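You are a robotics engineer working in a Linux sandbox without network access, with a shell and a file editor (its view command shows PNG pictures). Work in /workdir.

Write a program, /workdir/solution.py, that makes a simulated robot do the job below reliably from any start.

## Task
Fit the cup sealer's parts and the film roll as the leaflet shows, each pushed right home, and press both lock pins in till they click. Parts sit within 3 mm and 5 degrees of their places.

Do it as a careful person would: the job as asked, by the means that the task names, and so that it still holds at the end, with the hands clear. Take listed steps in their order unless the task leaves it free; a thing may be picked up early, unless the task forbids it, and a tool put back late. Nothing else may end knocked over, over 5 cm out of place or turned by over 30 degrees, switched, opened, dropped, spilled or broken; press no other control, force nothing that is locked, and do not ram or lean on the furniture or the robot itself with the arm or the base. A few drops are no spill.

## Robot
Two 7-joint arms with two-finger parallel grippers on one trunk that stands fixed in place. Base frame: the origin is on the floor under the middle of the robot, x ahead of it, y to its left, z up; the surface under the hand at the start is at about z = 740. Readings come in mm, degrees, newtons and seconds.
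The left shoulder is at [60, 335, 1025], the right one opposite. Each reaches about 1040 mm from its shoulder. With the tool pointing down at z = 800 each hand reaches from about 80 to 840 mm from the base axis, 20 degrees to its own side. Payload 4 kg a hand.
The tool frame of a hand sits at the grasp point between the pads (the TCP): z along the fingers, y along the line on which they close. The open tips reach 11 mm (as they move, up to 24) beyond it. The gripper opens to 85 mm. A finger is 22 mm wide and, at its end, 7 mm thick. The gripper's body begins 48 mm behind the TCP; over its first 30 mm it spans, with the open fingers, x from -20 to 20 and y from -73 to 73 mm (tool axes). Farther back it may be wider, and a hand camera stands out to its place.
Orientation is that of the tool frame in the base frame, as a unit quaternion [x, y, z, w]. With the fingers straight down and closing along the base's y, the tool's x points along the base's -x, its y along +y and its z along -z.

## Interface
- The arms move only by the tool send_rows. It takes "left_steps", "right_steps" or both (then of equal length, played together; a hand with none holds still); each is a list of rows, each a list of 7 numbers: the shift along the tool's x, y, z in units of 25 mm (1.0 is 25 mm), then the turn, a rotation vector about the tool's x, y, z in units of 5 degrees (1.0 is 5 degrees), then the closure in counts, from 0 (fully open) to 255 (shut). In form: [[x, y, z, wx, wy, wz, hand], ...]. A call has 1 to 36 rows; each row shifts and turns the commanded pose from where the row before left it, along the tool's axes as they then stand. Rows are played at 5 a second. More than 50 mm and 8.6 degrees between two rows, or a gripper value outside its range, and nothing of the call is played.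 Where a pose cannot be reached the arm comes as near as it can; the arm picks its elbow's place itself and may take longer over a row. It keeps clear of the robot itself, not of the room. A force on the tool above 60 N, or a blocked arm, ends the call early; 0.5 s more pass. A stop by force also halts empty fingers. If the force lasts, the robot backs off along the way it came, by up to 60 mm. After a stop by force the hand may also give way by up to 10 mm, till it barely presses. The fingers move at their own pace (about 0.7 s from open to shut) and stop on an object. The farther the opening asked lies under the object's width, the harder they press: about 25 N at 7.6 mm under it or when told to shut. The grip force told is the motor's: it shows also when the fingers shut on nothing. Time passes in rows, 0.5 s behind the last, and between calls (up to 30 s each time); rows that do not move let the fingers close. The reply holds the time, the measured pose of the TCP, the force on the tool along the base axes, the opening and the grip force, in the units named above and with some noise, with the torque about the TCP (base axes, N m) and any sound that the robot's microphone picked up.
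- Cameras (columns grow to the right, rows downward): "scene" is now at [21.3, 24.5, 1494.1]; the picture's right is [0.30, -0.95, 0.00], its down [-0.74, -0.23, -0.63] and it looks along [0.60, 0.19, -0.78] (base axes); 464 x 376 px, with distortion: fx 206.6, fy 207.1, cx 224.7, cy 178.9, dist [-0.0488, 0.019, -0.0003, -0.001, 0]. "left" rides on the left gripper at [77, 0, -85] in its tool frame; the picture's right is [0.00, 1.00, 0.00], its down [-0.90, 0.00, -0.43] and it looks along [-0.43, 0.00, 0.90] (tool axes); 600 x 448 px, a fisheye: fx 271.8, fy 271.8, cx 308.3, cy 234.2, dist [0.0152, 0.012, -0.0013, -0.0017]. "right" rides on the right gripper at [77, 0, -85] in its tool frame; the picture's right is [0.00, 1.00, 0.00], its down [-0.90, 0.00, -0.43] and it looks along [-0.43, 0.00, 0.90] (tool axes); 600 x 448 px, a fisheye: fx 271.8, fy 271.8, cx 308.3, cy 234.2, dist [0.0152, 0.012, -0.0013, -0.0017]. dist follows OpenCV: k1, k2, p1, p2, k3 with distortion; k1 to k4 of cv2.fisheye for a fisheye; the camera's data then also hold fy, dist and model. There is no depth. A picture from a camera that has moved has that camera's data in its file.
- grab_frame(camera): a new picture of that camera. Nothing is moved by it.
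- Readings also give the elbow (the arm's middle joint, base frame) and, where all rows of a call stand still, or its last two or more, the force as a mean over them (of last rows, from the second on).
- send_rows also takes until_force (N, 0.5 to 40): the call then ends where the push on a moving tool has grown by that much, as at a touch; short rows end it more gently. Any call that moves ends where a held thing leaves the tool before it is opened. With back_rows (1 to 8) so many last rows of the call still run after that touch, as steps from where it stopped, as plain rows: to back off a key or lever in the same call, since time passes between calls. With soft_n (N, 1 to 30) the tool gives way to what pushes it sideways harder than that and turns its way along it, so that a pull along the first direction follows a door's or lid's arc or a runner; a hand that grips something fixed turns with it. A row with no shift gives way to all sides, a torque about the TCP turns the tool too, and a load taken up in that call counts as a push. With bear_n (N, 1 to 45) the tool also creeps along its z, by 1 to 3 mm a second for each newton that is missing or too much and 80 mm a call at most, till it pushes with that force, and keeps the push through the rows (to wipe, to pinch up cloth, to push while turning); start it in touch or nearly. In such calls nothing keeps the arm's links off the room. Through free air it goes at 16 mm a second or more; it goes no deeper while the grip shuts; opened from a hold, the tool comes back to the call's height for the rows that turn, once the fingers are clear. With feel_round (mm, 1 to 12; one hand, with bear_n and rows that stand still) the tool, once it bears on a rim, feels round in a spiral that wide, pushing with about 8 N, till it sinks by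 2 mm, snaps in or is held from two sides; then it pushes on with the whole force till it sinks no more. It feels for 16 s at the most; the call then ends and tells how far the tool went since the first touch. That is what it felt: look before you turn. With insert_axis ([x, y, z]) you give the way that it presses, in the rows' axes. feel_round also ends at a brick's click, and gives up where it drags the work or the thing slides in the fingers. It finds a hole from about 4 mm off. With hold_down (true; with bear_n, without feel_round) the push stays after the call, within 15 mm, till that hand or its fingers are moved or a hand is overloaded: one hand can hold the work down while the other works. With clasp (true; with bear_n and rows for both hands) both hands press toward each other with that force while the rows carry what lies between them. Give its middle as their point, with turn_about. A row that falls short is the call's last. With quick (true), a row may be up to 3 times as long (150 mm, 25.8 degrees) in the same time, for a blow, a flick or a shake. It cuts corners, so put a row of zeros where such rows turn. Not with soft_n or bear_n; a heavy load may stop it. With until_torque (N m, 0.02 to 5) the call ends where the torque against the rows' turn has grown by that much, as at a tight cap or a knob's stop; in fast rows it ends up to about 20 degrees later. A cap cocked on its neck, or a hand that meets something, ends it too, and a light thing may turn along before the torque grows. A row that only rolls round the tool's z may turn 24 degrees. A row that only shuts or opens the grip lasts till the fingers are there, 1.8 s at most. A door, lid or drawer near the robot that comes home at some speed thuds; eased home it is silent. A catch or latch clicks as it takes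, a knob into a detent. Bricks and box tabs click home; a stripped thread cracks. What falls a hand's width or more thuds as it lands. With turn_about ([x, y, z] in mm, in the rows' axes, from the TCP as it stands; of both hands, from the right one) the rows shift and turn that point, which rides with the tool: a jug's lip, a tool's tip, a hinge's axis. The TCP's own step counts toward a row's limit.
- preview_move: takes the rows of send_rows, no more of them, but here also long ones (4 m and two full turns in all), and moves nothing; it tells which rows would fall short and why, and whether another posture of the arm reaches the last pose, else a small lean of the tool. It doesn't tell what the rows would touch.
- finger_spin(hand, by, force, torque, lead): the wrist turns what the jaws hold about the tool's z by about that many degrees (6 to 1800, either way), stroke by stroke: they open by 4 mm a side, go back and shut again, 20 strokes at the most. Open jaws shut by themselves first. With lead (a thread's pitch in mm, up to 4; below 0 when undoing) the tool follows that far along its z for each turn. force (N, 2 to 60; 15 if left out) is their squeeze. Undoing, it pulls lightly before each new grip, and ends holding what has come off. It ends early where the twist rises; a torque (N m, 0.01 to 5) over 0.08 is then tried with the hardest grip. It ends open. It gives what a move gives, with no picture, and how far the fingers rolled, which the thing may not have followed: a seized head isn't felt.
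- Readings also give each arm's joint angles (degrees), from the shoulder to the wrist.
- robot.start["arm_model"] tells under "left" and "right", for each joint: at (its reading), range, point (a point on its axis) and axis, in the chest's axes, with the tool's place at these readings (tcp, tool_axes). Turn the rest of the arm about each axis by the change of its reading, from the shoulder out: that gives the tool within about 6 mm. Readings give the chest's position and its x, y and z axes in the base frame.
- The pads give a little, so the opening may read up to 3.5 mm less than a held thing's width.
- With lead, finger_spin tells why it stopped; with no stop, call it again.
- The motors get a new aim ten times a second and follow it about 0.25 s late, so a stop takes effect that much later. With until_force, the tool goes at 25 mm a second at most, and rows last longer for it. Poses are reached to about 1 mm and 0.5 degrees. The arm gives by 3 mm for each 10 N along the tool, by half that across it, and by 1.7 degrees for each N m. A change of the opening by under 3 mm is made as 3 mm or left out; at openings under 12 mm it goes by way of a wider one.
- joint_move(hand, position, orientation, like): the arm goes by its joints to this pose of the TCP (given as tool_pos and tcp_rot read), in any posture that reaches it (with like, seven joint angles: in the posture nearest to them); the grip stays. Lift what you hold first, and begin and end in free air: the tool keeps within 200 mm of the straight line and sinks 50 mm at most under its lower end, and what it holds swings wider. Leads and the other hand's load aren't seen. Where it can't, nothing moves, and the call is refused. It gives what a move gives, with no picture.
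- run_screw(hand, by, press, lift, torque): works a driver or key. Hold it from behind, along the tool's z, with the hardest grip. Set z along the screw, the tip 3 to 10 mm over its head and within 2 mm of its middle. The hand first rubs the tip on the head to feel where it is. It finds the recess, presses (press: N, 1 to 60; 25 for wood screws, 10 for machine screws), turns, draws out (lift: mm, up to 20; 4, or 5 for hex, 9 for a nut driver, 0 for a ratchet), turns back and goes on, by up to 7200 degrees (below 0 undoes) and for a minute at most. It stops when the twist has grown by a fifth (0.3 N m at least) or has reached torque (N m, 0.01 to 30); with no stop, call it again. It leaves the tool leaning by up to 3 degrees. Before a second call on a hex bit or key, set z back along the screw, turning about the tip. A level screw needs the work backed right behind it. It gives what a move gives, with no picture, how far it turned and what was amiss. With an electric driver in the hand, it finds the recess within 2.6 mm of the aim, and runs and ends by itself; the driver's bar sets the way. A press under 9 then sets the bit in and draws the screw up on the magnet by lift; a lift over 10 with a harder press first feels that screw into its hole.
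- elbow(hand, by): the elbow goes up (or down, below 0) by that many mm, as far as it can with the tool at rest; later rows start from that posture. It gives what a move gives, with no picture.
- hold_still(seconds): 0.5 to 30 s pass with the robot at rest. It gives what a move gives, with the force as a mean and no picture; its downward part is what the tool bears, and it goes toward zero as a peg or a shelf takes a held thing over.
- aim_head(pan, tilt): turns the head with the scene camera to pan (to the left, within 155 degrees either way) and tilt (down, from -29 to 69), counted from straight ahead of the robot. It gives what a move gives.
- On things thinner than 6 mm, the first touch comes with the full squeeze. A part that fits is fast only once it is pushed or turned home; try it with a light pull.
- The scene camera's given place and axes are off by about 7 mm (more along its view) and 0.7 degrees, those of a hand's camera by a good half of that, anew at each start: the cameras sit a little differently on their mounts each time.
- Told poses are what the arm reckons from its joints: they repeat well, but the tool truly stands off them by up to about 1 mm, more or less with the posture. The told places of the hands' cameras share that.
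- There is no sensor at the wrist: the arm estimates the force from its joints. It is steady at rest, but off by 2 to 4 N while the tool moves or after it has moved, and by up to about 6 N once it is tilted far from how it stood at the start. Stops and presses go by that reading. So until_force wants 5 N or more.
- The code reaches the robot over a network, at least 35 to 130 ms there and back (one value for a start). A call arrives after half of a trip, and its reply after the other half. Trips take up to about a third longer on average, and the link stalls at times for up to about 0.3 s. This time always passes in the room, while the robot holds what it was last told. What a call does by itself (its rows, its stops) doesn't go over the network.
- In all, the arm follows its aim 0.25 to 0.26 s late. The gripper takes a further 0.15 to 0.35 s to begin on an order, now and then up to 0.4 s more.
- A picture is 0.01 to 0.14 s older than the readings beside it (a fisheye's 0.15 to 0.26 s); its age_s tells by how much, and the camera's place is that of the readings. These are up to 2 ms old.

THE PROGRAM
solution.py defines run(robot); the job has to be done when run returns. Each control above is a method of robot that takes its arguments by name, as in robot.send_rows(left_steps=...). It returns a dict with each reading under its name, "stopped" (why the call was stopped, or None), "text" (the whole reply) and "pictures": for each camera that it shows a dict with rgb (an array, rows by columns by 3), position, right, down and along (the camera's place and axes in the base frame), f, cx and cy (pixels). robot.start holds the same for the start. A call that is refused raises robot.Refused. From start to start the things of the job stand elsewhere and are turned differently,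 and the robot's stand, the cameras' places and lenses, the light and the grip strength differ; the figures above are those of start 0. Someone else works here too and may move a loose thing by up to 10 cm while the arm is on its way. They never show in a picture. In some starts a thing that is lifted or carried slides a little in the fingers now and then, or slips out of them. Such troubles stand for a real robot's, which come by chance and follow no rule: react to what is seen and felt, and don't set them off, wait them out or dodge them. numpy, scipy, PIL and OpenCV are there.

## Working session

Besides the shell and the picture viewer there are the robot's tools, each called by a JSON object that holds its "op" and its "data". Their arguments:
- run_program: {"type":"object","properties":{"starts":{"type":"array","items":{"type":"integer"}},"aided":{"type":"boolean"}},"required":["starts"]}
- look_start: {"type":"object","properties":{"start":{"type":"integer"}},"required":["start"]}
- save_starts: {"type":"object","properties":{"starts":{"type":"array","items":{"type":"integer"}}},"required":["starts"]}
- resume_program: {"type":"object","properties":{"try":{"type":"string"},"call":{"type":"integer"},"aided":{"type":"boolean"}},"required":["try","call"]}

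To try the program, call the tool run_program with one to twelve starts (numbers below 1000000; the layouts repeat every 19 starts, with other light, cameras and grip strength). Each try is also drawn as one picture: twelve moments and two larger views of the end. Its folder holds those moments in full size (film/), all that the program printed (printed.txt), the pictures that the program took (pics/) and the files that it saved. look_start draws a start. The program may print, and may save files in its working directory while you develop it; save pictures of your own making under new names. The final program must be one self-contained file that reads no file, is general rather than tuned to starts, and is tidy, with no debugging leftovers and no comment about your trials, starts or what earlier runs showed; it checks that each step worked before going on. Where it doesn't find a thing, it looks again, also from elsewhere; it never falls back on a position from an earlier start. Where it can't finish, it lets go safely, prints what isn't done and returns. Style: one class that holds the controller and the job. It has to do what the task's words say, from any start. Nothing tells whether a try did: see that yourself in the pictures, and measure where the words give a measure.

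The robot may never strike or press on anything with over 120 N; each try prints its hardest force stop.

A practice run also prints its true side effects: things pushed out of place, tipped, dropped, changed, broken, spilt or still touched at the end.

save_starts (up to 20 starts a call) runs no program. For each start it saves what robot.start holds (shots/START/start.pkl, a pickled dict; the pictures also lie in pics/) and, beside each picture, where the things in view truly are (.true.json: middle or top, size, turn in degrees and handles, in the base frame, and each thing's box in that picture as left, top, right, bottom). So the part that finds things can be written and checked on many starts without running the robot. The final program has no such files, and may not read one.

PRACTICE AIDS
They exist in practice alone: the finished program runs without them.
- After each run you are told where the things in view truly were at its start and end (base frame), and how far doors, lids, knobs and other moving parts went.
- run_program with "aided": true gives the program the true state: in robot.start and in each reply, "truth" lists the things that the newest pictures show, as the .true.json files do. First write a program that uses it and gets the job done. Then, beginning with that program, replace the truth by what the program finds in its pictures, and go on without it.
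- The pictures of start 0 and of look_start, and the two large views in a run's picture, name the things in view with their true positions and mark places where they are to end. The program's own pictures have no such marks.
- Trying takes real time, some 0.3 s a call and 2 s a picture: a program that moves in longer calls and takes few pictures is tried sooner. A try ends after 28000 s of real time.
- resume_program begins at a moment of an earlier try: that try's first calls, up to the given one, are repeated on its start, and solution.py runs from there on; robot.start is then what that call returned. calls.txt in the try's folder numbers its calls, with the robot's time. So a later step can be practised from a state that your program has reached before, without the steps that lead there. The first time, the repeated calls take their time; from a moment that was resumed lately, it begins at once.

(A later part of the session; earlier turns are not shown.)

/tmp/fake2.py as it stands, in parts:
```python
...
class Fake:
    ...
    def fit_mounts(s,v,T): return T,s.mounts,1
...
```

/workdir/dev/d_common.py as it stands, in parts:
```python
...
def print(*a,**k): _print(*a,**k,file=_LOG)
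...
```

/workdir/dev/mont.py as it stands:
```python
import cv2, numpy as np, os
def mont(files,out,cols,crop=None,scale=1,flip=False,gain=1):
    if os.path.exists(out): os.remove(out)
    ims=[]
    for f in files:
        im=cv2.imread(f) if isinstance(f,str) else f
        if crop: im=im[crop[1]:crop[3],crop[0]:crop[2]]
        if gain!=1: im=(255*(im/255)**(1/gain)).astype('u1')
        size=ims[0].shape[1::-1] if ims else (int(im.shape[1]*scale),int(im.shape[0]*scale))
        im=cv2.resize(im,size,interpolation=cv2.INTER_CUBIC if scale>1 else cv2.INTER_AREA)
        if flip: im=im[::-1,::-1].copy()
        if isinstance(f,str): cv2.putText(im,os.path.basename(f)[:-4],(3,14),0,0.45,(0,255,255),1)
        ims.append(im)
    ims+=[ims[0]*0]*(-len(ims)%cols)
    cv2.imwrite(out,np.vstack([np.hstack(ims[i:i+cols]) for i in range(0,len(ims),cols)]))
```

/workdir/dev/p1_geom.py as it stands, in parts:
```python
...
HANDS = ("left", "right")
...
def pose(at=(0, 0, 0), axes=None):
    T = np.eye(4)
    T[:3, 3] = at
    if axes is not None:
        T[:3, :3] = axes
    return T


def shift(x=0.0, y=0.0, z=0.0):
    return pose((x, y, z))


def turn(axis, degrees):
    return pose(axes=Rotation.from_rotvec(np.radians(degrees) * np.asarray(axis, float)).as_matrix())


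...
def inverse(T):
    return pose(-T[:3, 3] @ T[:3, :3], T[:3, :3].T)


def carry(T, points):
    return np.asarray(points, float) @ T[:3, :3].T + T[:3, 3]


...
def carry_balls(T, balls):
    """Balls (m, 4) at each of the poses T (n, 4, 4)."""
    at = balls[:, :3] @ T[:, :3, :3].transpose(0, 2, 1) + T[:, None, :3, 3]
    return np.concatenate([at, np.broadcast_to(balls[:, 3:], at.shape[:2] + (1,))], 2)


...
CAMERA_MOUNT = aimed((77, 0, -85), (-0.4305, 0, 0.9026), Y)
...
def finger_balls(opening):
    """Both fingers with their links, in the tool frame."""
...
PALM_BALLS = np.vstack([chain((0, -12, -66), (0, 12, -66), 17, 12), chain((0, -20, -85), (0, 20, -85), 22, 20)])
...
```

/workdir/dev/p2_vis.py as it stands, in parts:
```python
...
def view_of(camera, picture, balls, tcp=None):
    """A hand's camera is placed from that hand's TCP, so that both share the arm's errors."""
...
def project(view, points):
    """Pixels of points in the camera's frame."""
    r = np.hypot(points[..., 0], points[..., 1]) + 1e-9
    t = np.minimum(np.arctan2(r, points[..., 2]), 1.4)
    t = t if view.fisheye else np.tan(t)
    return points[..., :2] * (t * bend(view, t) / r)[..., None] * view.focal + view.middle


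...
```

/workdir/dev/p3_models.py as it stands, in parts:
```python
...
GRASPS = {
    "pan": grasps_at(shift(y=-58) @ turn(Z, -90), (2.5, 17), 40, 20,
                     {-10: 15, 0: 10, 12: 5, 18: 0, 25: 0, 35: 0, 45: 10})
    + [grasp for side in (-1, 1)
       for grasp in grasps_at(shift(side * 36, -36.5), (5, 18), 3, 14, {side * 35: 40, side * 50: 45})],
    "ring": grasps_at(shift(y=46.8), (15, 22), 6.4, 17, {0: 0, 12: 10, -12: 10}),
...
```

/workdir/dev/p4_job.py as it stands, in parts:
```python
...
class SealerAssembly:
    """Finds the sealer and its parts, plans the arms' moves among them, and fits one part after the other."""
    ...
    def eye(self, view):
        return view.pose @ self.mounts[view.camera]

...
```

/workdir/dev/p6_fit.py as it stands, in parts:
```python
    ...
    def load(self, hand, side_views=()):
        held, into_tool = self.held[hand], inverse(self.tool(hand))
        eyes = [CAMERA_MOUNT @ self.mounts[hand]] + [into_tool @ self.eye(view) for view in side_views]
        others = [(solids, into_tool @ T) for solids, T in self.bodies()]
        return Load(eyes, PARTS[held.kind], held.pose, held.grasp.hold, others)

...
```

{"op": "run_program", "data": {"starts": [209,210,211,212,213,214,215,216,217,218,219,220]}}

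```text
start 209: the program ran to its end; ended at 2801 s after 1094 calls; force stops 1, the hardest at 64 N; side effects: none; picture: runs/021_start209/film.png
truly, at the start (base frame, mm): cup sealer middle [523.0, 112.0, 938.0], turned 176.0 degrees; drip pan middle [348.0, -143.0, 755.0], turned -90.0 degrees; cup ring middle [411.0, -263.0, 757.0], turned -90.0 degrees; guide roller middle [516.0, -120.0, 813.0], turned -90.0 degrees; guide roller middle [516.0, -185.0, 813.0], turned -90.0 degrees; inner reel disc middle [501.0, 480.0, 783.0], turned -90.0 degrees; sealing film roll middle [416.0, 360.0, 811.0], turned -90.0 degrees; outer reel disc middle [327.0, 512.0, 767.0], turned -165.0 degrees; take-up spool middle [622.0, -218.0, 816.0], turned -135.0 degrees; lock pin middle [268.0, 407.0, 768.0], turned -75.0 degrees; lock pin middle [272.0, 257.0, 762.0], turned -148.0 degrees; right sealer tray middle [416.0, -205.0, 758.0], turned -90.0 degrees
truly, at the end (base frame, mm): cup sealer middle [493.0, 124.0, 938.0], turned -171.0 degrees; drip pan middle [480.0, 214.0, 765.0], turned -171.0 degrees; cup ring middle [481.0, 195.0, 879.0], turned -38.0 degrees; guide roller middle [513.0, -46.0, 806.0], turned -30.0 degrees; inner reel disc middle [501.0, 480.0, 783.0], turned -90.0 degrees; sealing film roll middle [416.0, 360.0, 811.0], turned -90.0 degrees; outer reel disc middle [327.0, 512.0, 767.0], turned -165.0 degrees; take-up spool middle [622.0, -218.0, 816.0], turned -135.0 degrees; lock pin middle [268.0, 407.0, 768.0], turned -75.0 degrees; lock pin middle [272.0, 257.0, 762.0], turned -148.0 degrees
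truly, parts that move: dish soap pump slides from 0 (shut) to 15 (open) mm: -0 at the start, -0 to -0 on the way, -0 at the end
drip pan: the pan is not to be made out between the fingers
drip pan: the pan does not go in as it should
drip pan: the pan does not go in as it should
left guide roller: the roller slipped out of the left hand
right guide roller: the roller is no longer where it was seen
right guide roller: no hand finds a way to pick it and fit it
right guide roller: no hand finds a way to pick it and fit it
right guide roller: no hand finds a way to pick it and fit it
right guide roller: no hand finds a way to pick it and fit it
right guide roller: the roller is no longer where it was seen
right guide roller: no hand finds a way to pick it and fit it
right guide roller: no hand finds a way to pick it and fit it
right guide roller: no hand finds a way to pick it and fit it
right guide roller: the fingers did not close on the roller as they should
right guide roller: the left hand met something on its way
right guide roller: the left hand met something on its way
Not done: right guide roller, inner reel disc, film roll, outer reel disc, take-up spool, left lock pin, right lock pin

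start 210: the program ran to its end; ended at 1088 s after 697 calls; force stops 0; side effects: none; picture: runs/021_start210/film.png
truly, at the start (base frame, mm): cup sealer middle [477.0, -2.0, 938.0], turned -94.0 degrees; drip pan middle [348.0, -243.0, 755.0], turned -90.0 degrees; cup ring middle [344.0, -379.0, 757.0], turned -79.0 degrees; guide roller middle [516.0, -220.0, 813.0], turned -90.0 degrees; guide roller middle [516.0, -285.0, 813.0], turned -90.0 degrees; inner reel disc middle [485.0, 385.0, 783.0], turned -89.0 degrees; sealing film roll middle [402.0, 263.0, 811.0], turned -89.0 degrees; outer reel disc middle [297.0, 408.0, 767.0], turned 118.0 degrees; take-up spool middle [641.0, -315.0, 816.0], turned 75.0 degrees; lock pin middle [328.0, 276.0, 768.0], turned 173.0 degrees; lock pin middle [260.0, 257.0, 754.0], turned 97.0 degrees; right sealer tray middle [416.0, -305.0, 758.0], turned -90.0 degrees
truly, at the end (base frame, mm): cup sealer middle [477.0, -2.0, 938.0], turned -94.0 degrees; drip pan middle [389.0, 5.0, 765.0], turned -94.0 degrees; cup ring middle [406.0, 3.0, 879.0], turned 48.0 degrees; guide roller middle [540.0, 76.0, 895.0], turned 86.0 degrees; guide roller middle [529.0, -88.0, 895.0], turned 86.0 degrees; inner reel disc middle [567.0, 110.0, 979.0], turned 86.0 degrees; sealing film roll middle [534.0, 112.0, 978.0], turned 86.0 degrees; outer reel disc middle [474.0, 116.0, 979.0], turned 86.0 degrees; take-up spool middle [512.0, -123.0, 979.0], turned -94.0 degrees; lock pin middle [446.0, 118.0, 989.0], turned 74.0 degrees; lock pin middle [429.0, -117.0, 989.0], turned 55.0 degrees
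All parts are fitted.

start 211: the program ran to its end; ended at 1824 s after 1063 calls; force stops 0; side effects: none; picture: runs/021_start211/film.png
truly, at the start (base frame, mm): cup sealer middle [582.0, 89.0, 938.0], turned -90.0 degrees; drip pan middle [448.0, -143.0, 755.0], turned -90.0 degrees; cup ring middle [511.0, -263.0, 757.0], turned -90.0 degrees; guide roller middle [616.0, -120.0, 813.0], turned -90.0 degrees; guide roller middle [616.0, -185.0, 813.0], turned -90.0 degrees; inner reel disc middle [601.0, 480.0, 783.0], turned -90.0 degrees; sealing film roll middle [516.0, 360.0, 811.0], turned -90.0 degrees; outer reel disc middle [431.0, 480.0, 767.0], turned -90.0 degrees; take-up spool middle [621.0, -275.0, 822.0], turned -90.0 degrees; lock pin middle [349.0, 391.0, 762.0], turned 16.0 degrees; lock pin middle [397.0, 372.0, 768.0], turned 14.0 degrees; right sealer tray middle [516.0, -205.0, 758.0], turned -90.0 degrees
truly, at the end (base frame, mm): cup sealer middle [582.0, 89.0, 938.0], turned -90.0 degrees; drip pan middle [492.0, 89.0, 765.0], turned -90.0 degrees; cup ring middle [510.0, 89.0, 879.0], turned -45.0 degrees; guide roller middle [639.0, 171.0, 895.0], turned 90.0 degrees; guide roller middle [639.0, 7.0, 895.0], turned 90.0 degrees; inner reel disc middle [663.0, 207.0, 979.0], turned 90.0 degrees; sealing film roll middle [631.0, 207.0, 978.0], turned 90.0 degrees; outer reel disc middle [570.0, 207.0, 979.0], turned -90.0 degrees; take-up spool middle [624.0, -29.0, 979.0], turned 90.0 degrees; lock pin middle [542.0, 207.0, 989.0], turned -102.0 degrees; lock pin middle [586.0, -44.0, 748.0], turned 37.0 degrees
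truly, parts that move: door lever turns from 0 (shut) to 40 (open) degrees: -0 at the start, -0 to -0 on the way, -0 at the end
right guide roller: the roller slipped out of the right hand
left lock pin: the pin slipped out of the left hand
right lock pin: the pin is no longer where it was seen
right lock pin: the pin is not on the sealer
right lock pin: no hand finds a way to pick it and fit it
right lock pin: no hand finds a way to pick it and fit it
right lock pin: no hand finds a way to pick it and fit it
right lock pin: no hand finds a way to pick it and fit it
right lock pin: no hand finds a way to pick it and fit it
right lock pin: no hand finds a way to pick it and fit it
right lock pin: no hand finds a way to pick it and fit it
right lock pin: no hand finds a way to pick it and fit it
right lock pin: the pin is no longer where it was seen
right lock pin: the pin is no longer where it was seen
Not done: right lock pin

start 212: the program ran to its end; ended at 1771 s after 1123 calls; force stops 0; side effects: none; picture: runs/021_start212/film.png
truly, at the start (base frame, mm): cup sealer middle [533.0, 66.0, 938.0], turned -89.0 degrees; drip pan middle [398.0, -193.0, 755.0], turned -90.0 degrees; cup ring middle [461.0, -313.0, 757.0], turned -90.0 degrees; guide roller middle [566.0, -170.0, 813.0], turned -90.0 degrees; guide roller middle [566.0, -235.0, 813.0], turned -90.0 degrees; inner reel disc middle [551.0, 430.0, 783.0], turned -90.0 degrees; sealing film roll middle [466.0, 310.0, 811.0], turned -90.0 degrees; outer reel disc middle [403.0, 459.0, 767.0], turned 169.0 degrees; take-up spool middle [571.0, -325.0, 822.0], turned -90.0 degrees; lock pin middle [277.0, 327.0, 762.0], turned 137.0 degrees; lock pin middle [358.0, 155.0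, 762.0], turned -111.0 degrees; right sealer tray middle [466.0, -255.0, 758.0], turned -90.0 degrees
truly, at the end (base frame, mm): cup sealer middle [537.0, 67.0, 938.0], turned -89.0 degrees; drip pan middle [447.0, 66.0, 765.0], turned -89.0 degrees; cup ring middle [464.0, 66.0, 879.0], turned -48.0 degrees; guide roller middle [593.0, 150.0, 895.0], turned 91.0 degrees; guide roller middle [596.0, -14.0, 895.0], turned 91.0 degrees; inner reel disc middle [616.0, 186.0, 979.0], turned 91.0 degrees; sealing film roll middle [583.0, 186.0, 978.0], turned 91.0 degrees; outer reel disc middle [523.0, 185.0, 979.0], turned 91.0 degrees; take-up spool middle [581.0, -50.0, 979.0], turned 91.0 degrees; lock pin middle [499.0, -52.0, 989.0], turned -6.0 degrees; lock pin middle [495.0, 184.0, 989.0], turned -147.0 degrees
right guide roller: the roller slipped out of the left hand
right guide roller: the roller slipped out of the right hand
right guide roller: the roller slipped out of the right hand
right guide roller: the roller has sunk in the fingers
right guide roller: the roller does not go in as it should
right guide roller: it is not right home
right guide roller: it is not right home
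right guide roller: it is not right home
inner reel disc: the sealer may have been shifted
All parts are fitted.

start 213: the program ran to its end; ended at 1112 s after 680 calls; force stops 0; side effects: none; picture: runs/021_start213/film.png
truly, at the start (base frame, mm): cup sealer middle [536.0, 62.0, 938.0], turned -90.0 degrees; drip pan middle [398.0, -193.0, 755.0], turned -90.0 degrees; cup ring middle [461.0, -313.0, 757.0], turned -90.0 degrees; guide roller middle [566.0, -170.0, 813.0], turned -90.0 degrees; guide roller middle [566.0, -235.0, 813.0], turned -90.0 degrees; inner reel disc middle [551.0, 430.0, 783.0], turned -90.0 degrees; sealing film roll middle [466.0, 310.0, 811.0], turned -90.0 degrees; outer reel disc middle [399.0, 450.0, 767.0], turned -99.0 degrees; take-up spool middle [722.0, -350.0, 816.0], turned 28.0 degrees; lock pin middle [297.0, 331.0, 762.0], turned 142.0 degrees; lock pin middle [325.0, 184.0, 762.0], turned 174.0 degrees; right sealer tray middle [466.0, -255.0, 758.0], turned -90.0 degrees; left sealer tray middle [466.0, 375.0, 751.0], turned -90.0 degrees
truly, at the end (base frame, mm): cup sealer middle [536.0, 62.0, 938.0], turned -90.0 degrees; drip pan middle [446.0, 61.0, 765.0], turned -90.0 degrees; cup ring middle [464.0, 62.0, 879.0], turned -50.0 degrees; guide roller middle [593.0, 144.0, 895.0], turned 90.0 degrees; guide roller middle [594.0, -20.0, 895.0], turned 90.0 degrees; inner reel disc middle [617.0, 181.0, 979.0], turned -90.0 degrees; sealing film roll middle [584.0, 180.0, 978.0], turned 90.0 degrees; outer reel disc middle [523.0, 180.0, 979.0], turned 90.0 degrees; take-up spool middle [579.0, -56.0, 979.0], turned -90.0 degrees; lock pin middle [497.0, -56.0, 989.0],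 turned -14.0 degrees; lock pin middle [495.0, 180.0, 989.0], turned 99.0 degrees
All parts are fitted.

start 214: the program ran to its end; ended at 1144 s after 698 calls; force stops 0; side effects: none; picture: runs/021_start214/film.png
truly, at the start (base frame, mm): cup sealer middle [478.0, 54.0, 938.0], turned -88.0 degrees; drip pan middle [348.0, -193.0, 755.0], turned -90.0 degrees; cup ring middle [411.0, -313.0, 757.0], turned -90.0 degrees; guide roller middle [516.0, -170.0, 813.0], turned -90.0 degrees; guide roller middle [516.0, -235.0, 813.0], turned -90.0 degrees; inner reel disc middle [501.0, 430.0, 783.0], turned -90.0 degrees; sealing film roll middle [416.0, 310.0, 811.0], turned -90.0 degrees; outer reel disc middle [331.0, 430.0, 767.0], turned -90.0 degrees; take-up spool middle [618.0, -253.0, 816.0], turned -26.0 degrees; lock pin middle [351.0, 235.0, 762.0], turned 118.0 degrees; lock pin middle [254.0, 219.0, 762.0], turned 154.0 degrees; right sealer tray middle [416.0, -255.0, 758.0], turned -90.0 degrees
truly, at the end (base frame, mm): cup sealer middle [478.0, 54.0, 938.0], turned -88.0 degrees; drip pan middle [389.0, 51.0, 765.0], turned -88.0 degrees; cup ring middle [405.0, 50.0, 879.0], turned -69.0 degrees; guide roller middle [538.0, -27.0, 895.0], turned 92.0 degrees; guide roller middle [533.0, 137.0, 895.0], turned -88.0 degrees; inner reel disc middle [556.0, 174.0, 979.0], turned 92.0 degrees; sealing film roll middle [523.0, 173.0, 979.0], turned 92.0 degrees; outer reel disc middle [463.0, 171.0, 979.0], turned -88.0 degrees; take-up spool middle [524.0, -63.0, 979.0], turned 92.0 degrees; lock pin middle [442.0, -66.0, 989.0], turned 102.0 degrees; lock pin middle [434.0, 170.0, 989.0], turned 36.0 degrees
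All parts are fitted.

start 215: the program ran to its end; ended at 1121 s after 704 calls; force stops 0; side effects: none; picture: runs/021_start215/film.png
truly, at the start (base frame, mm): cup sealer middle [682.0, 108.0, 938.0], turned -89.0 degrees; drip pan middle [498.0, -143.0, 755.0], turned -90.0 degrees; cup ring middle [561.0, -263.0, 757.0], turned -90.0 degrees; guide roller middle [666.0, -120.0, 813.0], turned -90.0 degrees; guide roller middle [666.0, -185.0, 813.0], turned -90.0 degrees; inner reel disc middle [642.0, 484.0, 783.0], turned -88.0 degrees; sealing film roll middle [561.0, 361.0, 811.0], turned -88.0 degrees; outer reel disc middle [440.0, 515.0, 767.0], turned -117.0 degrees; take-up spool middle [614.0, -390.0, 816.0], turned -172.0 degrees; lock pin middle [485.0, 352.0, 768.0], turned 18.0 degrees; lock pin middle [416.0, 313.0, 768.0], turned -55.0 degrees; right sealer tray middle [566.0, -205.0, 758.0], turned -90.0 degrees
truly, at the end (base frame, mm): cup sealer middle [683.0, 108.0, 938.0], turned -89.0 degrees; drip pan middle [594.0, 106.0, 765.0], turned -89.0 degrees; cup ring middle [610.0, 106.0, 879.0], turned -119.0 degrees; guide roller middle [738.0, 192.0, 895.0], turned 91.0 degrees; guide roller middle [742.0, 28.0, 895.0], turned -89.0 degrees; inner reel disc middle [762.0, 228.0, 979.0], turned 91.0 degrees; sealing film roll middle [729.0, 228.0, 979.0], turned 91.0 degrees; outer reel disc middle [669.0, 226.0, 979.0], turned -89.0 degrees; take-up spool middle [728.0, -9.0, 979.0], turned -89.0 degrees; lock pin middle [640.0, 226.0, 989.0], turned 80.0 degrees; lock pin middle [645.0, -10.0, 989.0], turned -120.0 degrees; sponge middle [50.0, -718.0, 911.0]
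truly, parts that move: dish soap pump slides from 0 (shut) to 15 (open) mm: -0 at the start, -0 to -0 on the way, -0 at the end
All parts are fitted.

start 216: the program ran to its end; ended at 1226 s after 768 calls; force stops 0; side effects: none; picture: runs/021_start216/film.png
truly, at the start (base frame, mm): cup sealer middle [481.0, 49.0, 938.0], turned -93.0 degrees; drip pan middle [348.0, -193.0, 755.0], turned -90.0 degrees; cup ring middle [411.0, -313.0, 757.0], turned -90.0 degrees; guide roller middle [516.0, -170.0, 813.0], turned -90.0 degrees; guide roller middle [516.0, -235.0, 813.0], turned -90.0 degrees; inner reel disc middle [501.0, 430.0, 783.0], turned -90.0 degrees; sealing film roll middle [416.0, 310.0, 811.0], turned -90.0 degrees; outer reel disc middle [309.0, 448.0, 767.0], turned 173.0 degrees; take-up spool middle [542.0, -427.0, 816.0], turned 166.0 degrees; lock pin middle [249.0, 258.0, 762.0], turned -152.0 degrees; lock pin middle [246.0, 186.0, 762.0], turned -18.0 degrees; right sealer tray middle [416.0, -255.0, 758.0], turned -90.0 degrees
truly, at the end (base frame, mm): cup sealer middle [481.0, 50.0, 938.0], turned -94.0 degrees; drip pan middle [392.0, 54.0, 765.0], turned -94.0 degrees; cup ring middle [409.0, 54.0, 879.0], turned -103.0 degrees; guide roller middle [543.0, 128.0, 895.0], turned 86.0 degrees; guide roller middle [533.0, -36.0, 895.0], turned 86.0 degrees; inner reel disc middle [570.0, 162.0, 979.0], turned 86.0 degrees; sealing film roll middle [537.0, 164.0, 979.0], turned 86.0 degrees; outer reel disc middle [476.0, 168.0, 979.0], turned 86.0 degrees; take-up spool middle [516.0, -71.0, 979.0], turned 86.0 degrees; lock pin middle [434.0, -66.0, 989.0], turned 78.0 degrees; lock pin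 middle [448.0, 170.0, 989.0], turned -104.0 degrees
film roll: the sealer may have been shifted
All parts are fitted.

start 217: the program ran to its end; ended at 1194 s after 793 calls; force stops 0; side effects: none; picture: runs/021_start217/film.png
truly, at the start (base frame, mm): cup sealer middle [474.0, -4.0, 938.0], turned -91.0 degrees; drip pan middle [354.0, -245.0, 755.0], turned 93.0 degrees; cup ring middle [400.0, -379.0, 757.0], turned 87.0 degrees; guide roller middle [516.0, -220.0, 813.0], turned -90.0 degrees; guide roller middle [516.0, -285.0, 813.0], turned -90.0 degrees; inner reel disc middle [501.0, 380.0, 783.0], turned -90.0 degrees; sealing film roll middle [416.0, 260.0, 811.0], turned -90.0 degrees; outer reel disc middle [319.0, 416.0, 767.0], turned 83.0 degrees; take-up spool middle [521.0, -375.0, 822.0], turned -90.0 degrees; lock pin middle [273.0, 305.0, 768.0], turned -30.0 degrees; lock pin middle [280.0, 35.0, 762.0], turned -175.0 degrees
truly, at the end (base frame, mm): cup sealer middle [474.0, -4.0, 938.0], turned -91.0 degrees; drip pan middle [385.0, -2.0, 765.0], turned -91.0 degrees; cup ring middle [402.0, -3.0, 879.0], turned -104.0 degrees; guide roller middle [533.0, 77.0, 895.0], turned 89.0 degrees; guide roller middle [530.0, -87.0, 895.0], turned 89.0 degrees; inner reel disc middle [557.0, 113.0, 979.0], turned -91.0 degrees; sealing film roll middle [524.0, 113.0, 978.0], turned 89.0 degrees; outer reel disc middle [464.0, 114.0, 979.0], turned 89.0 degrees; take-up spool middle [515.0, -123.0, 979.0], turned 89.0 degrees; lock pin middle [436.0, 114.0, 989.0], turned -149.0 degrees; lock pin middle [433.0, -122.0, 989.0], turned -171.0 degrees
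drip pan: the pan has sunk in the fingers
drip pan: the pan has sunk in the fingers
All parts are fitted.

start 218: the program ran to its end; ended at 1322 s after 812 calls; force stops 0; side effects: none; picture: runs/021_start218/film.png
truly, at the start (base frame, mm): cup sealer middle [547.0, 100.0, 938.0], turned -10.0 degrees; drip pan middle [348.0, -143.0, 755.0], turned -90.0 degrees; cup ring middle [411.0, -263.0, 757.0], turned -90.0 degrees; guide roller middle [516.0, -120.0, 813.0], turned -90.0 degrees; guide roller middle [516.0, -185.0, 813.0], turned -90.0 degrees; inner reel disc middle [496.0, 480.0, 783.0], turned -94.0 degrees; sealing film roll middle [403.0, 366.0, 811.0], turned -94.0 degrees; outer reel disc middle [327.0, 492.0, 767.0], turned -94.0 degrees; take-up spool middle [521.0, -275.0, 822.0], turned -90.0 degrees; lock pin middle [278.0, 406.0, 768.0], turned 31.0 degrees; lock pin middle [307.0, 142.0, 762.0], turned -172.0 degrees
truly, at the end (base frame, mm): cup sealer middle [546.0, 101.0, 938.0], turned -10.0 degrees; drip pan middle [532.0, 13.0, 769.0], turned -10.0 degrees; cup ring middle [533.0, 31.0, 879.0], turned 1.0 degrees; guide roller middle [637.0, 143.0, 895.0], turned 170.0 degrees; inner reel disc middle [444.0, 203.0, 979.0], turned -11.0 degrees; sealing film roll middle [438.0, 170.0, 978.0], turned 169.0 degrees; outer reel disc middle [428.0, 111.0, 979.0], turned -11.0 degrees; take-up spool middle [669.0, 122.0, 979.0], turned 170.0 degrees; lock pin middle [423.0, 83.0, 989.0], turned -89.0 degrees; lock pin middle [655.0, 41.0, 989.0], turned 40.0 degrees
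drip pan: the sealer may have been shifted
film roll: it is not right home
film roll: it is not right home
take-up spool: the spool is no longer where it was seen
All parts are fitted.

start 219: the program ran to its end; ended at 1085 s after 688 calls; force stops 0; side effects: none; picture: runs/021_start219/film.png
truly, at the start (base frame, mm): cup sealer middle [490.0, 50.0, 938.0], turned -91.0 degrees; drip pan middle [348.0, -193.0, 755.0], turned -90.0 degrees; cup ring middle [411.0, -313.0, 757.0], turned -90.0 degrees; guide roller middle [516.0, -170.0, 813.0], turned -90.0 degrees; guide roller middle [516.0, -235.0, 813.0], turned -90.0 degrees; inner reel disc middle [493.0, 435.0, 783.0], turned -92.0 degrees; sealing film roll middle [403.0, 318.0, 811.0], turned -92.0 degrees; outer reel disc middle [323.0, 442.0, 767.0], turned -92.0 degrees; take-up spool middle [521.0, -325.0, 822.0], turned -90.0 degrees; lock pin middle [261.0, 350.0, 768.0], turned 116.0 degrees; lock pin middle [330.0, 283.0, 768.0], turned 98.0 degrees; right sealer tray middle [416.0, -255.0, 758.0], turned -90.0 degrees
truly, at the end (base frame, mm): cup sealer middle [490.0, 50.0, 938.0], turned -91.0 degrees; drip pan middle [401.0, 51.0, 765.0], turned -90.0 degrees; cup ring middle [418.0, 51.0, 879.0], turned -71.0 degrees; guide roller middle [547.0, -32.0, 895.0], turned 89.0 degrees; guide roller middle [549.0, 132.0, 895.0], turned 89.0 degrees; inner reel disc middle [573.0, 167.0, 979.0], turned 89.0 degrees; sealing film roll middle [540.0, 167.0, 979.0], turned 89.0 degrees; outer reel disc middle [480.0, 168.0, 979.0], turned -91.0 degrees; take-up spool middle [532.0, -68.0, 979.0], turned 89.0 degrees; lock pin middle [450.0, -68.0, 989.0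], turned 56.0 degrees; lock pin middle [452.0, 168.0, 989.0], turned -9.0 degrees
All parts are fitted.

start 220: the program ran to its end; ended at 1401 s after 866 calls; force stops 0; side effects: none; picture: runs/021_start220/film.png
truly, at the start (base frame, mm): cup sealer middle [475.0, 101.0, 938.0], turned 1.0 degrees; drip pan middle [398.0, -143.0, 755.0], turned -90.0 degrees; cup ring middle [461.0, -263.0, 757.0], turned -90.0 degrees; guide roller middle [566.0, -120.0, 813.0], turned -90.0 degrees; guide roller middle [566.0, -185.0, 813.0], turned -90.0 degrees; inner reel disc middle [551.0, 480.0, 783.0], turned -90.0 degrees; sealing film roll middle [466.0, 360.0, 811.0], turned -90.0 degrees; outer reel disc middle [351.0, 519.0, 767.0], turned -60.0 degrees; take-up spool middle [768.0, -271.0, 816.0], turned 104.0 degrees; lock pin middle [395.0, 358.0, 768.0], turned -87.0 degrees; lock pin middle [294.0, 282.0, 762.0], turned -97.0 degrees
truly, at the end (base frame, mm): cup sealer middle [475.0, 101.0, 938.0], turned 1.0 degrees; drip pan middle [476.0, 11.0, 765.0], turned 1.0 degrees; cup ring middle [477.0, 29.0, 879.0], turned -49.0 degrees; guide roller middle [392.0, 156.0, 895.0], turned -179.0 degrees; guide roller middle [556.0, 160.0, 895.0], turned 1.0 degrees; inner reel disc middle [355.0, 180.0, 979.0], turned -179.0 degrees; sealing film roll middle [356.0, 147.0, 978.0], turned -179.0 degrees; outer reel disc middle [357.0, 87.0, 979.0], turned -179.0 degrees; take-up spool middle [592.0, 146.0, 979.0], turned 1.0 degrees; lock pin middle [357.0, 58.0, 989.0], turned 167.0 degrees; lock pin middle [586.0, 77.0, 999.0], turned 49.0 degrees
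film roll: the right hand finds no way to the place of the film roll
film roll: it is not right home
film roll: it is not right home
film roll: it is not right home
right lock pin: the pin slipped out of the left hand
right lock pin: no hand finds a way to pick it and fit it
right lock pin: no hand finds a way to pick it and fit it
right lock pin: no hand finds a way to pick it and fit it
right lock pin: no hand finds a way to pick it and fit it
All parts are fitted.
```

```bash
cd /workdir/runs
ls 021_start209 021_start209/film; ls 021_start209/pics | wc -l
```

```text
021_start209:
calls.txt
film
film.png
pics
printed.txt
solution.py

021_start209/film:
00_0s.png
01_74s.png
02_154s.png
03_240s.png
04_377s.png
05_577s.png
06_952s.png
07_1214s.png
08_1526s.png
09_1907s.png
10_2369s.png
11_2801s.png
310
```

View /workdir/runs/021_start209/film.png

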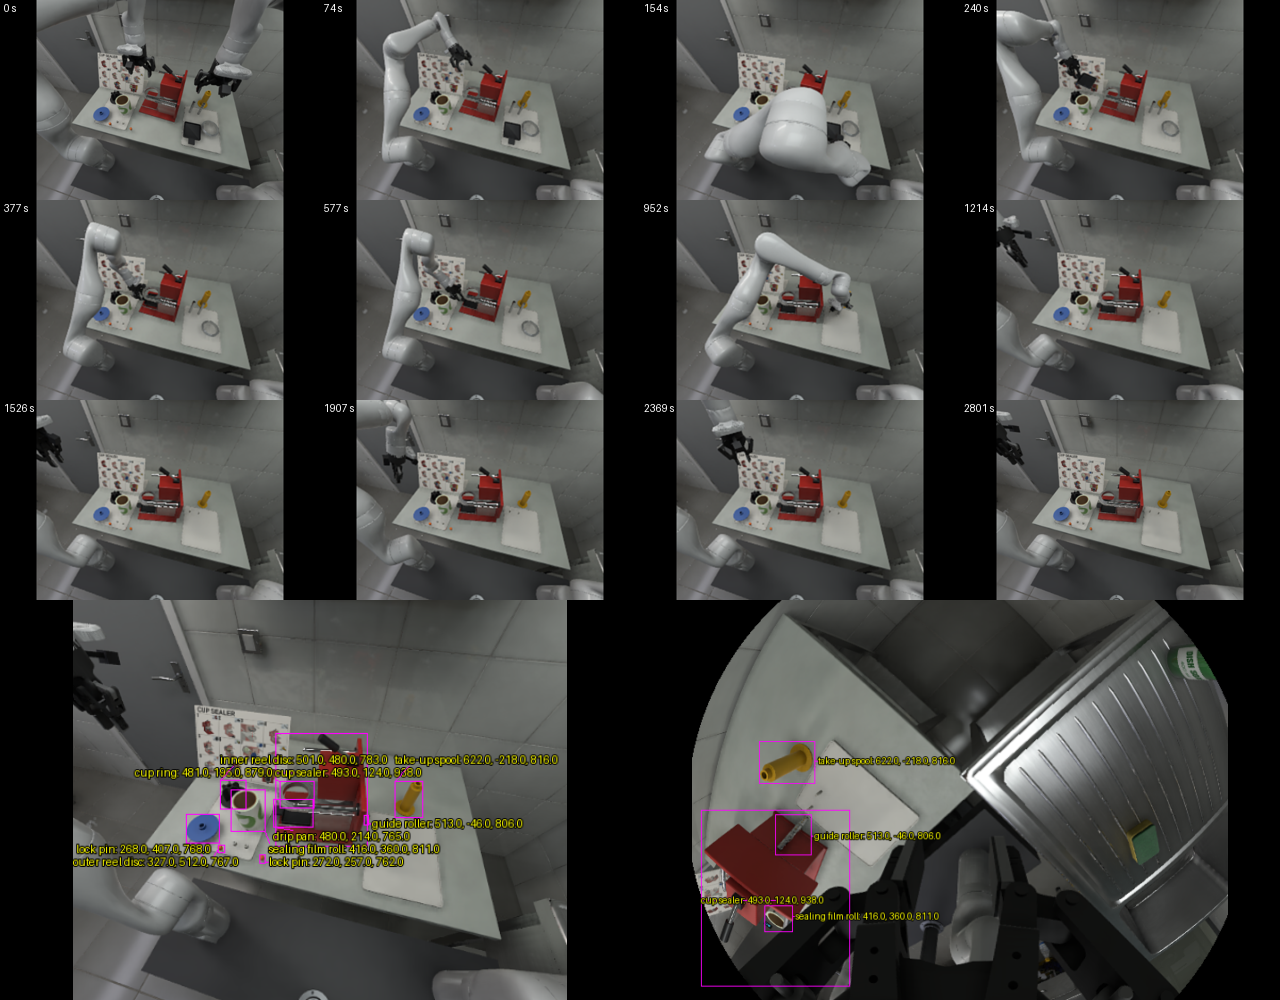

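```bash
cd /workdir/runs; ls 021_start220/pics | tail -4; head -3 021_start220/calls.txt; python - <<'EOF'
import glob,json,os,numpy as np
for s,sel in ((220,slice(-62,None)),(218,slice(10,32))):
    calls=[l.split() for l in open(f'021_start{s}/calls.txt')]; g=[c[0] for c in calls if c[-1]=='grab_frame']
    fs=sorted(glob.glob(f'021_start{s}/pics/*.json')); fs=[f for f in fs if 'true' not in f]
    print(s,len(fs),len(g)); 
    print(' | '.join(f"{os.path.basename(f)[:5]} {np.round(json.load(open(f))['position']).astype(int).tolist()}".replace(', ',',') for f in fs[sel]))
EOF
```

```text
905_left.json
905_left.png
911_left.json
911_left.png
1 1.7 s send_rows
2 2.7 s send_rows
3 5.4 s joint_move
220 119 116
468_r [446,398,1084] | 476_r [376,-233,939] | 480_r [370,-235,938] | 486_r [369,-207,938] | 505_r [314,-114,967] | 521_r [315,-115,967] | 537_r [315,-114,968] | 554_r [315,-114,968] | 570_r [344,508,1017] | 576_r [344,506,962] | 582_r [343,506,932] | 589_r [343,508,918] | 593_r [342,508,1017] | 599_r [362,-165,994] | 605_r [362,-137,995] | 620_r [355,-119,958] | 637_r [758,-271,1081] | 643_r [757,-270,1023] | 649_r [757,-270,992] | 656_r [757,-270,978] | 660_r [757,-270,1082] | 664_r [597,-227,990] | 670_r [596,-200,990] | 689_r [576,-86,907] | 705_l [488,392,962] | 711_l [485,391,904] | 717_l [488,392,879] | 724_l [488,392,866] | 728_l [488,393,961] | 733_l [359,-67,1147] | 739_l [358,-42,1129] | 745_l [358,-41,1114] | 762_l [352,381,934] | 768_l [350,383,876] | 774_l [350,383,847] | 781_l [351,383,833] | 785_l [351,382,935] | 794_l [520,228,1086] | 797_l [461,303,1079] | 802_l [584,426,1079] | 806_l [520,228,1087] | 809_l [461,303,1079] | 814_l [584,426,1079] | 818_l [521,228,1086] | 821_l [462,304,1079] | 827_l [584,426,1079] | 831_l [520,227,1087] | 834_l [462,303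,1079] | 839_l [584,426,1079] | 843_l [520,228,1086] | 846_l [461,304,1079] | 851_l [584,427,1078] | 859_l [362,297,938] | 864_l [629,297,938] | 870_l [496,387,932] | 876_l [494,386,881] | 882_l [492,385,851] | 889_l [495,386,838] | 893_l [495,384,932] | 898_l [554,-32,1163] | 905_l [553,-8,1145] | 911_l [553,-8,1131]
218 104 101
060_r [603,-147,1046] | 068_r [313,-82,988] | 075_r [313,-81,934] | 082_r [312,-82,903] | 089_r [312,-82,889] | 094_r [312,-81,988] | 106_r [329,-13,934] | 112_r [461,-36,915] | 129_l [211,161,1286] | 138_r [210,-160,1285] | 146_l [300,352,1286] | 154_r [301,-350,1286] | 168_r [332,2,934] | 172_r [318,6,932] | 178_r [452,-19,914] | 199_r [467,-193,970] | 205_r [467,-193,915] | 212_r [468,-193,885] | 219_r [469,-192,871] | 223_r [468,-192,969] | 229_r [459,51,1038] | 235_r [465,86,1028]
```

```bash
cd /workdir/runs; python - <<'EOF'
import cv2,glob,numpy as np
def im(s,n,g=1.4):
    f=glob.glob(f'021_start{s}/pics/{n}_*.png')[0]; a=cv2.imread(f); a=(255*(a/255)**(1/g)).astype('u1'); cv2.putText(a,f'{s} {n}',(5,20),0,.6,(0,255,255),2); return a
a=[im(220,n) for n in (794,859,905,911)]
cv2.imwrite('/tmp/o.png',np.vstack([np.hstack(a[:2]),np.hstack(a[2:])]))
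EOF
sed -n '911,$p' 021_start220/calls.txt | awk '{printf "%s %s %s | ",$1,$2,substr($4,1,4)}'; wc -l 021_start220/calls.txt; sed -n '845,$p' 021_start220/calls.txt | awk '{printf "%s %s %s | ",$1,$2,substr($4,1,4)}'
```

```text
865 021_start220/calls.txt
845 1372.9 send | 846 1374.0 hold | 847 1374.1 grab | 848 1375.5 send | 849 1376.3 send | 850 1377.1 send | 851 1377.9 send | 852 1379.0 hold | 853 1379.0 grab | 854 1380.2 send | 855 1381.0 send | 856 1381.8 send | 857 1382.5 send | 858 1385.9 send | 859 1386.7 send | 860 1391.8 send | 861 1393.0 send | 862 1394.3 send | 863 1396.0 send | 864 1398.7 join | 865 1401.2 join | 
```

View /tmp/o.png

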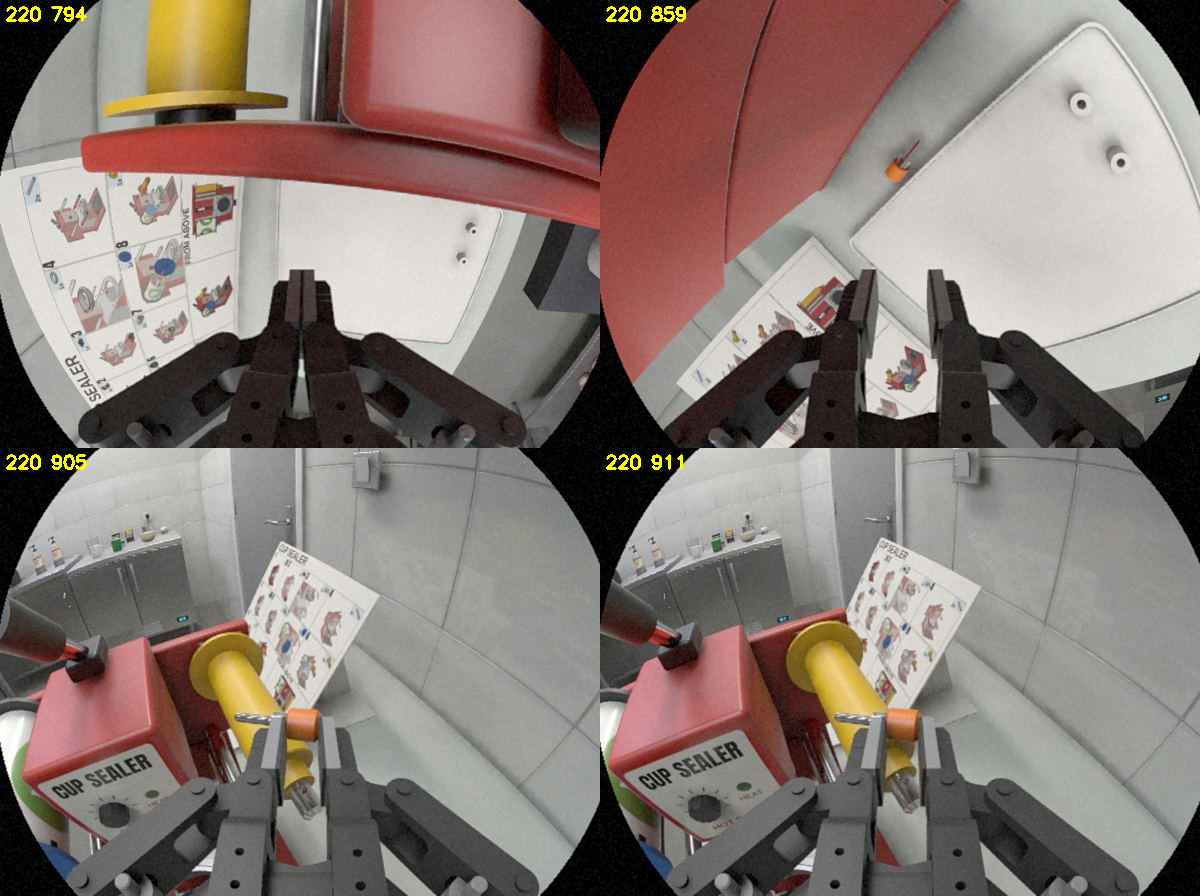

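```bash
cd /workdir/runs; python - <<'EOF'
import cv2,glob,json,os,numpy as np
def im(s,n,g=1.5):
    f=glob.glob(f'021_start{s}/pics/{n:03d}_*.png')[0]; a=cv2.imread(f); a=(255*(a/255)**(1/g)).astype('u1'); cv2.putText(a,f'{s} {n}',(5,20),0,.6,(0,255,255),2); return a
fs=[f for f in sorted(glob.glob('021_start218/pics/*.json')) if 'true' not in f]
c=[(int(os.path.basename(f).split('_')[0]),json.load(open(f))) for f in fs]
c=[(n,np.linalg.norm(np.array(j['position'])-(532,13,769)),np.degrees(np.arccos(np.dot(j['along'],(np.array((532,13,769))-j['position'])/np.linalg.norm(np.array(j['position'])-(532,13,769)))))) for n,j in c if n>180]
print([(n,int(d),int(a)) for n,d,a in c if d<300 and a<55])
a=[im(218,n) for n in (172,178,229,235)]
cv2.imwrite('/tmp/o.png',np.vstack([np.hstack(a[:2]),np.hstack(a[2:])]))
fs=sorted([f for f in glob.glob('021_start211/pics/*.json') if 'true' not in f],key=lambda f:int(os.path.basename(f).split('_')[0]))
print(' | '.join(f"{os.path.basename(f)[:5]} {np.round(json.load(open(f))['position']).astype(int).tolist()}".replace(', ',',') for f in fs if 690<int(os.path.basename(f).split('_')[0])<880))
EOF
awk '$1>=160 && $1<=182 {printf "%s %s %s | ",$1,$2,substr($4,1,4)}' 021_start218/calls.txt; for d in 01[6-9]_* 020_*; do echo -n "$(grep -c "'snap'\|click" $d/log.txt)/$(grep -c 'DONE.*lock pin' $d/log.txt) "; done
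```

```text
[(229, 280, 17), (235, 277, 9), (241, 260, 9), (255, 279, 48), (261, 229, 49), (268, 200, 50), (275, 188, 50), (279, 279, 48), (293, 288, 17), (314, 246, 40), (336, 281, 54), (368, 289, 11), (389, 245, 41), (463, 296, 40), (616, 284, 48), (622, 268, 52)]
693_l [321,274,1078] | 697_l [276,369,1078] | 701_l [399,492,1078] | 706_l [407,288,935] | 712_l [408,290,877] | 718_l [408,291,847] | 726_l [408,290,832] | 730_l [407,290,935] | 741_l [400,208,1121] | 747_l [425,208,1102] | 753_l [426,208,1088] | 779_l [300,442,938] | 785_l [556,368,938] | 791_l [403,319,955] | 797_l [401,321,899] | 804_l [335,269,1078] | 807_l [291,363,1079] | 812_l [414,486,1079] | 816_l [537,322,938] | 822_l [306,455,939] | 827_l [389,333,956] | 833_l [389,333,904] | 839_l [393,332,874] | 847_l [397,330,860] | 851_l [397,330,956] | 860_l [414,-29,1139] | 866_l [438,-28,1119] | 872_l [438,-28,1106]
160 363.6 send | 161 366.6 send | 162 371.4 send | 163 374.1 join | 164 376.2 join | 165 378.8 join | 166 381.4 join | 167 382.5 hold | 168 382.6 grab | 169 385.9 send | 170 386.7 send | 171 387.5 send | 172 388.3 send | 173 389.4 hold | 174 389.5 grab | 175 392.0 send | 176 392.8 send | 177 393.7 send | 178 394.5 send | 179 395.6 hold | 180 395.7 grab | 181 398.2 send | 182 399.0 send | 2/2 1/1 2/2 0/0 2/2 2/2 2/2 2/2 2/2 0/0 0/0 2/2 2/2 0/0 2/2 0/0 2/2 2/2 0/0 0/0 0/0 0/0 0/0 2/2 0/0 0/0 0/0 0/0 2/2 2/2 2/2 2/2 2/2 0/0 0/0 0/0 0/0 2/2 2/2 2/2 0/0 0/0 2/2 0/0 2/2 2/2 2/2 2/2 2/2 
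```

View /tmp/o.png

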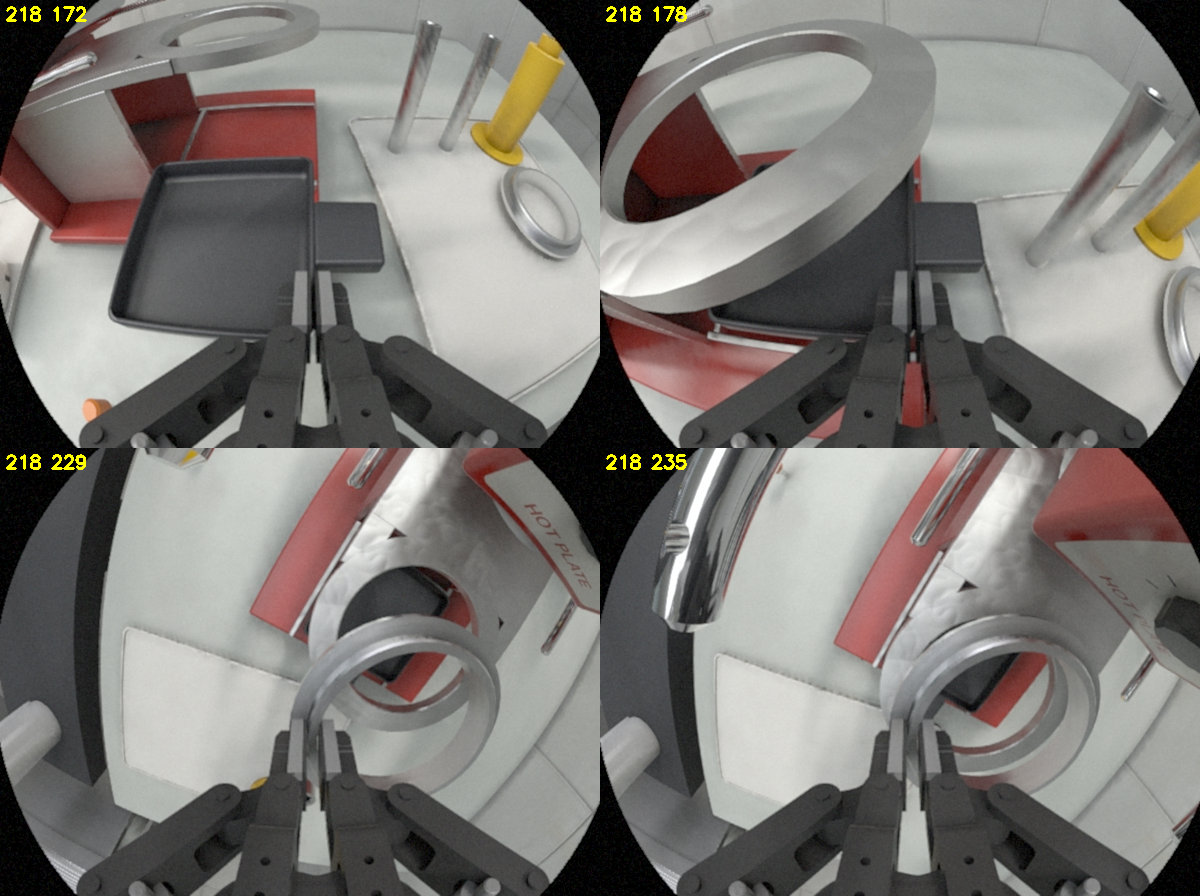

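```bash
cd /workdir/dev; export OMP_NUM_THREADS=1 OPENBLAS_NUM_THREADS=1; cat > fin.py <<'EOF'
# offline access to the pictures of a run of the final build
exec(open('/workdir/dev/tr.py').read())
def fview(run,n,opening=85):
    f=glob.glob(f'/workdir/runs/{run}/pics/{n:03d}_*.png')[0]; j=json.load(open(f[:-4]+'.json')); j['rgb']=cv2.imread(f)[...,::-1]; j.setdefault('model','fisheye'); c=f[:-4].split('_')[-1]
    T=view_of(c,j,None).pose@inverse(CAMERA_MOUNT)
    return view_of(c,j,carry_balls(T[None],np.vstack([finger_balls(opening),PALM_BALLS])+(0,0,0,2))[0])
def job(run,xy,yaw):
    p=f'/tmp/job_{run}.pkl'; j=SealerAssembly.__new__(SealerAssembly)
    j.__dict__.update(mounts={c:pose() for c in HANDS+('scene',)},fixtures=[],loose=[],fitted={},rejected=[],unseen=[],lost_at={},held=dict.fromkeys(HANDS))
    if not os.path.exists(p):
        ns=sorted(int(os.path.basename(f).split('_')[0]) for f in glob.glob(f'/workdir/runs/{run}/pics/*.png'))[3:11]
        pickle.dump(j.fit_mounts([fview(run,n) for n in ns],shift(*xy,740)@turn(Z,yaw)),open(p,'wb'))
    j.sealer,j.mounts,a=pickle.load(open(p,'rb')); return j
EOF
cat > /tmp/a.py <<'EOF'
exec(open('/workdir/dev/fin.py').read())
from multiprocessing import Pool
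def one(a):
    run,xy,yaw,ns,at=a; j=job(run,xy,yaw); out=[]
    for n in ns:
        v=fview(run,n,30); px=project(v,carry(inverse(j.eye(v)),at)).astype(int); im=cv2.copyMakeBorder((255*np.clip(v.rgb/255,0,1)**(1/1.3)).astype('u1')[...,::-1],80,80,80,80,0)
        r=int(np.clip(40*272/np.linalg.norm(v.pose[:3,3]-at),25,80)); im=cv2.resize(im[px[1]+80-r:px[1]+80+r,px[0]+80-r:px[0]+80+r],(200,200),interpolation=cv2.INTER_CUBIC); cv2.putText(im,str(n),(3,14),0,.5,(0,0,255),1); out.append(im)
    return np.hstack(out)
with Pool(2) as p: r=p.map(one,[('021_start211',(582,89),-90,(816,822,827,833,839,847),np.array((425,405,754.))),('021_start220',(475,101),1,(859,864,870,876,882,889),np.array((495,297,748.)))])
cv2.imwrite('/tmp/o.png',np.vstack(r))
for g in GRASPS['pan'][-8:]+GRASPS['pan'][:2]: print(g.pose[:3,3],g.width)
EOF
python /tmp/a.py
```

```text
[-44.3 -36.5  31.3] 3
[-44.3 -36.5  31.3] 3
[-45.9 -36.5  29.1] 3
[-45.9 -36.5  29.1] 3
[ 44.3 -36.5  31.3] 3
[ 44.3 -36.5  31.3] 3
[ 45.9 -36.5  29.1] 3
[ 45.9 -36.5  29.1] 3
[ -0.  -55.8  26.8] 40
[ -0.  -55.8  26.8] 40
```

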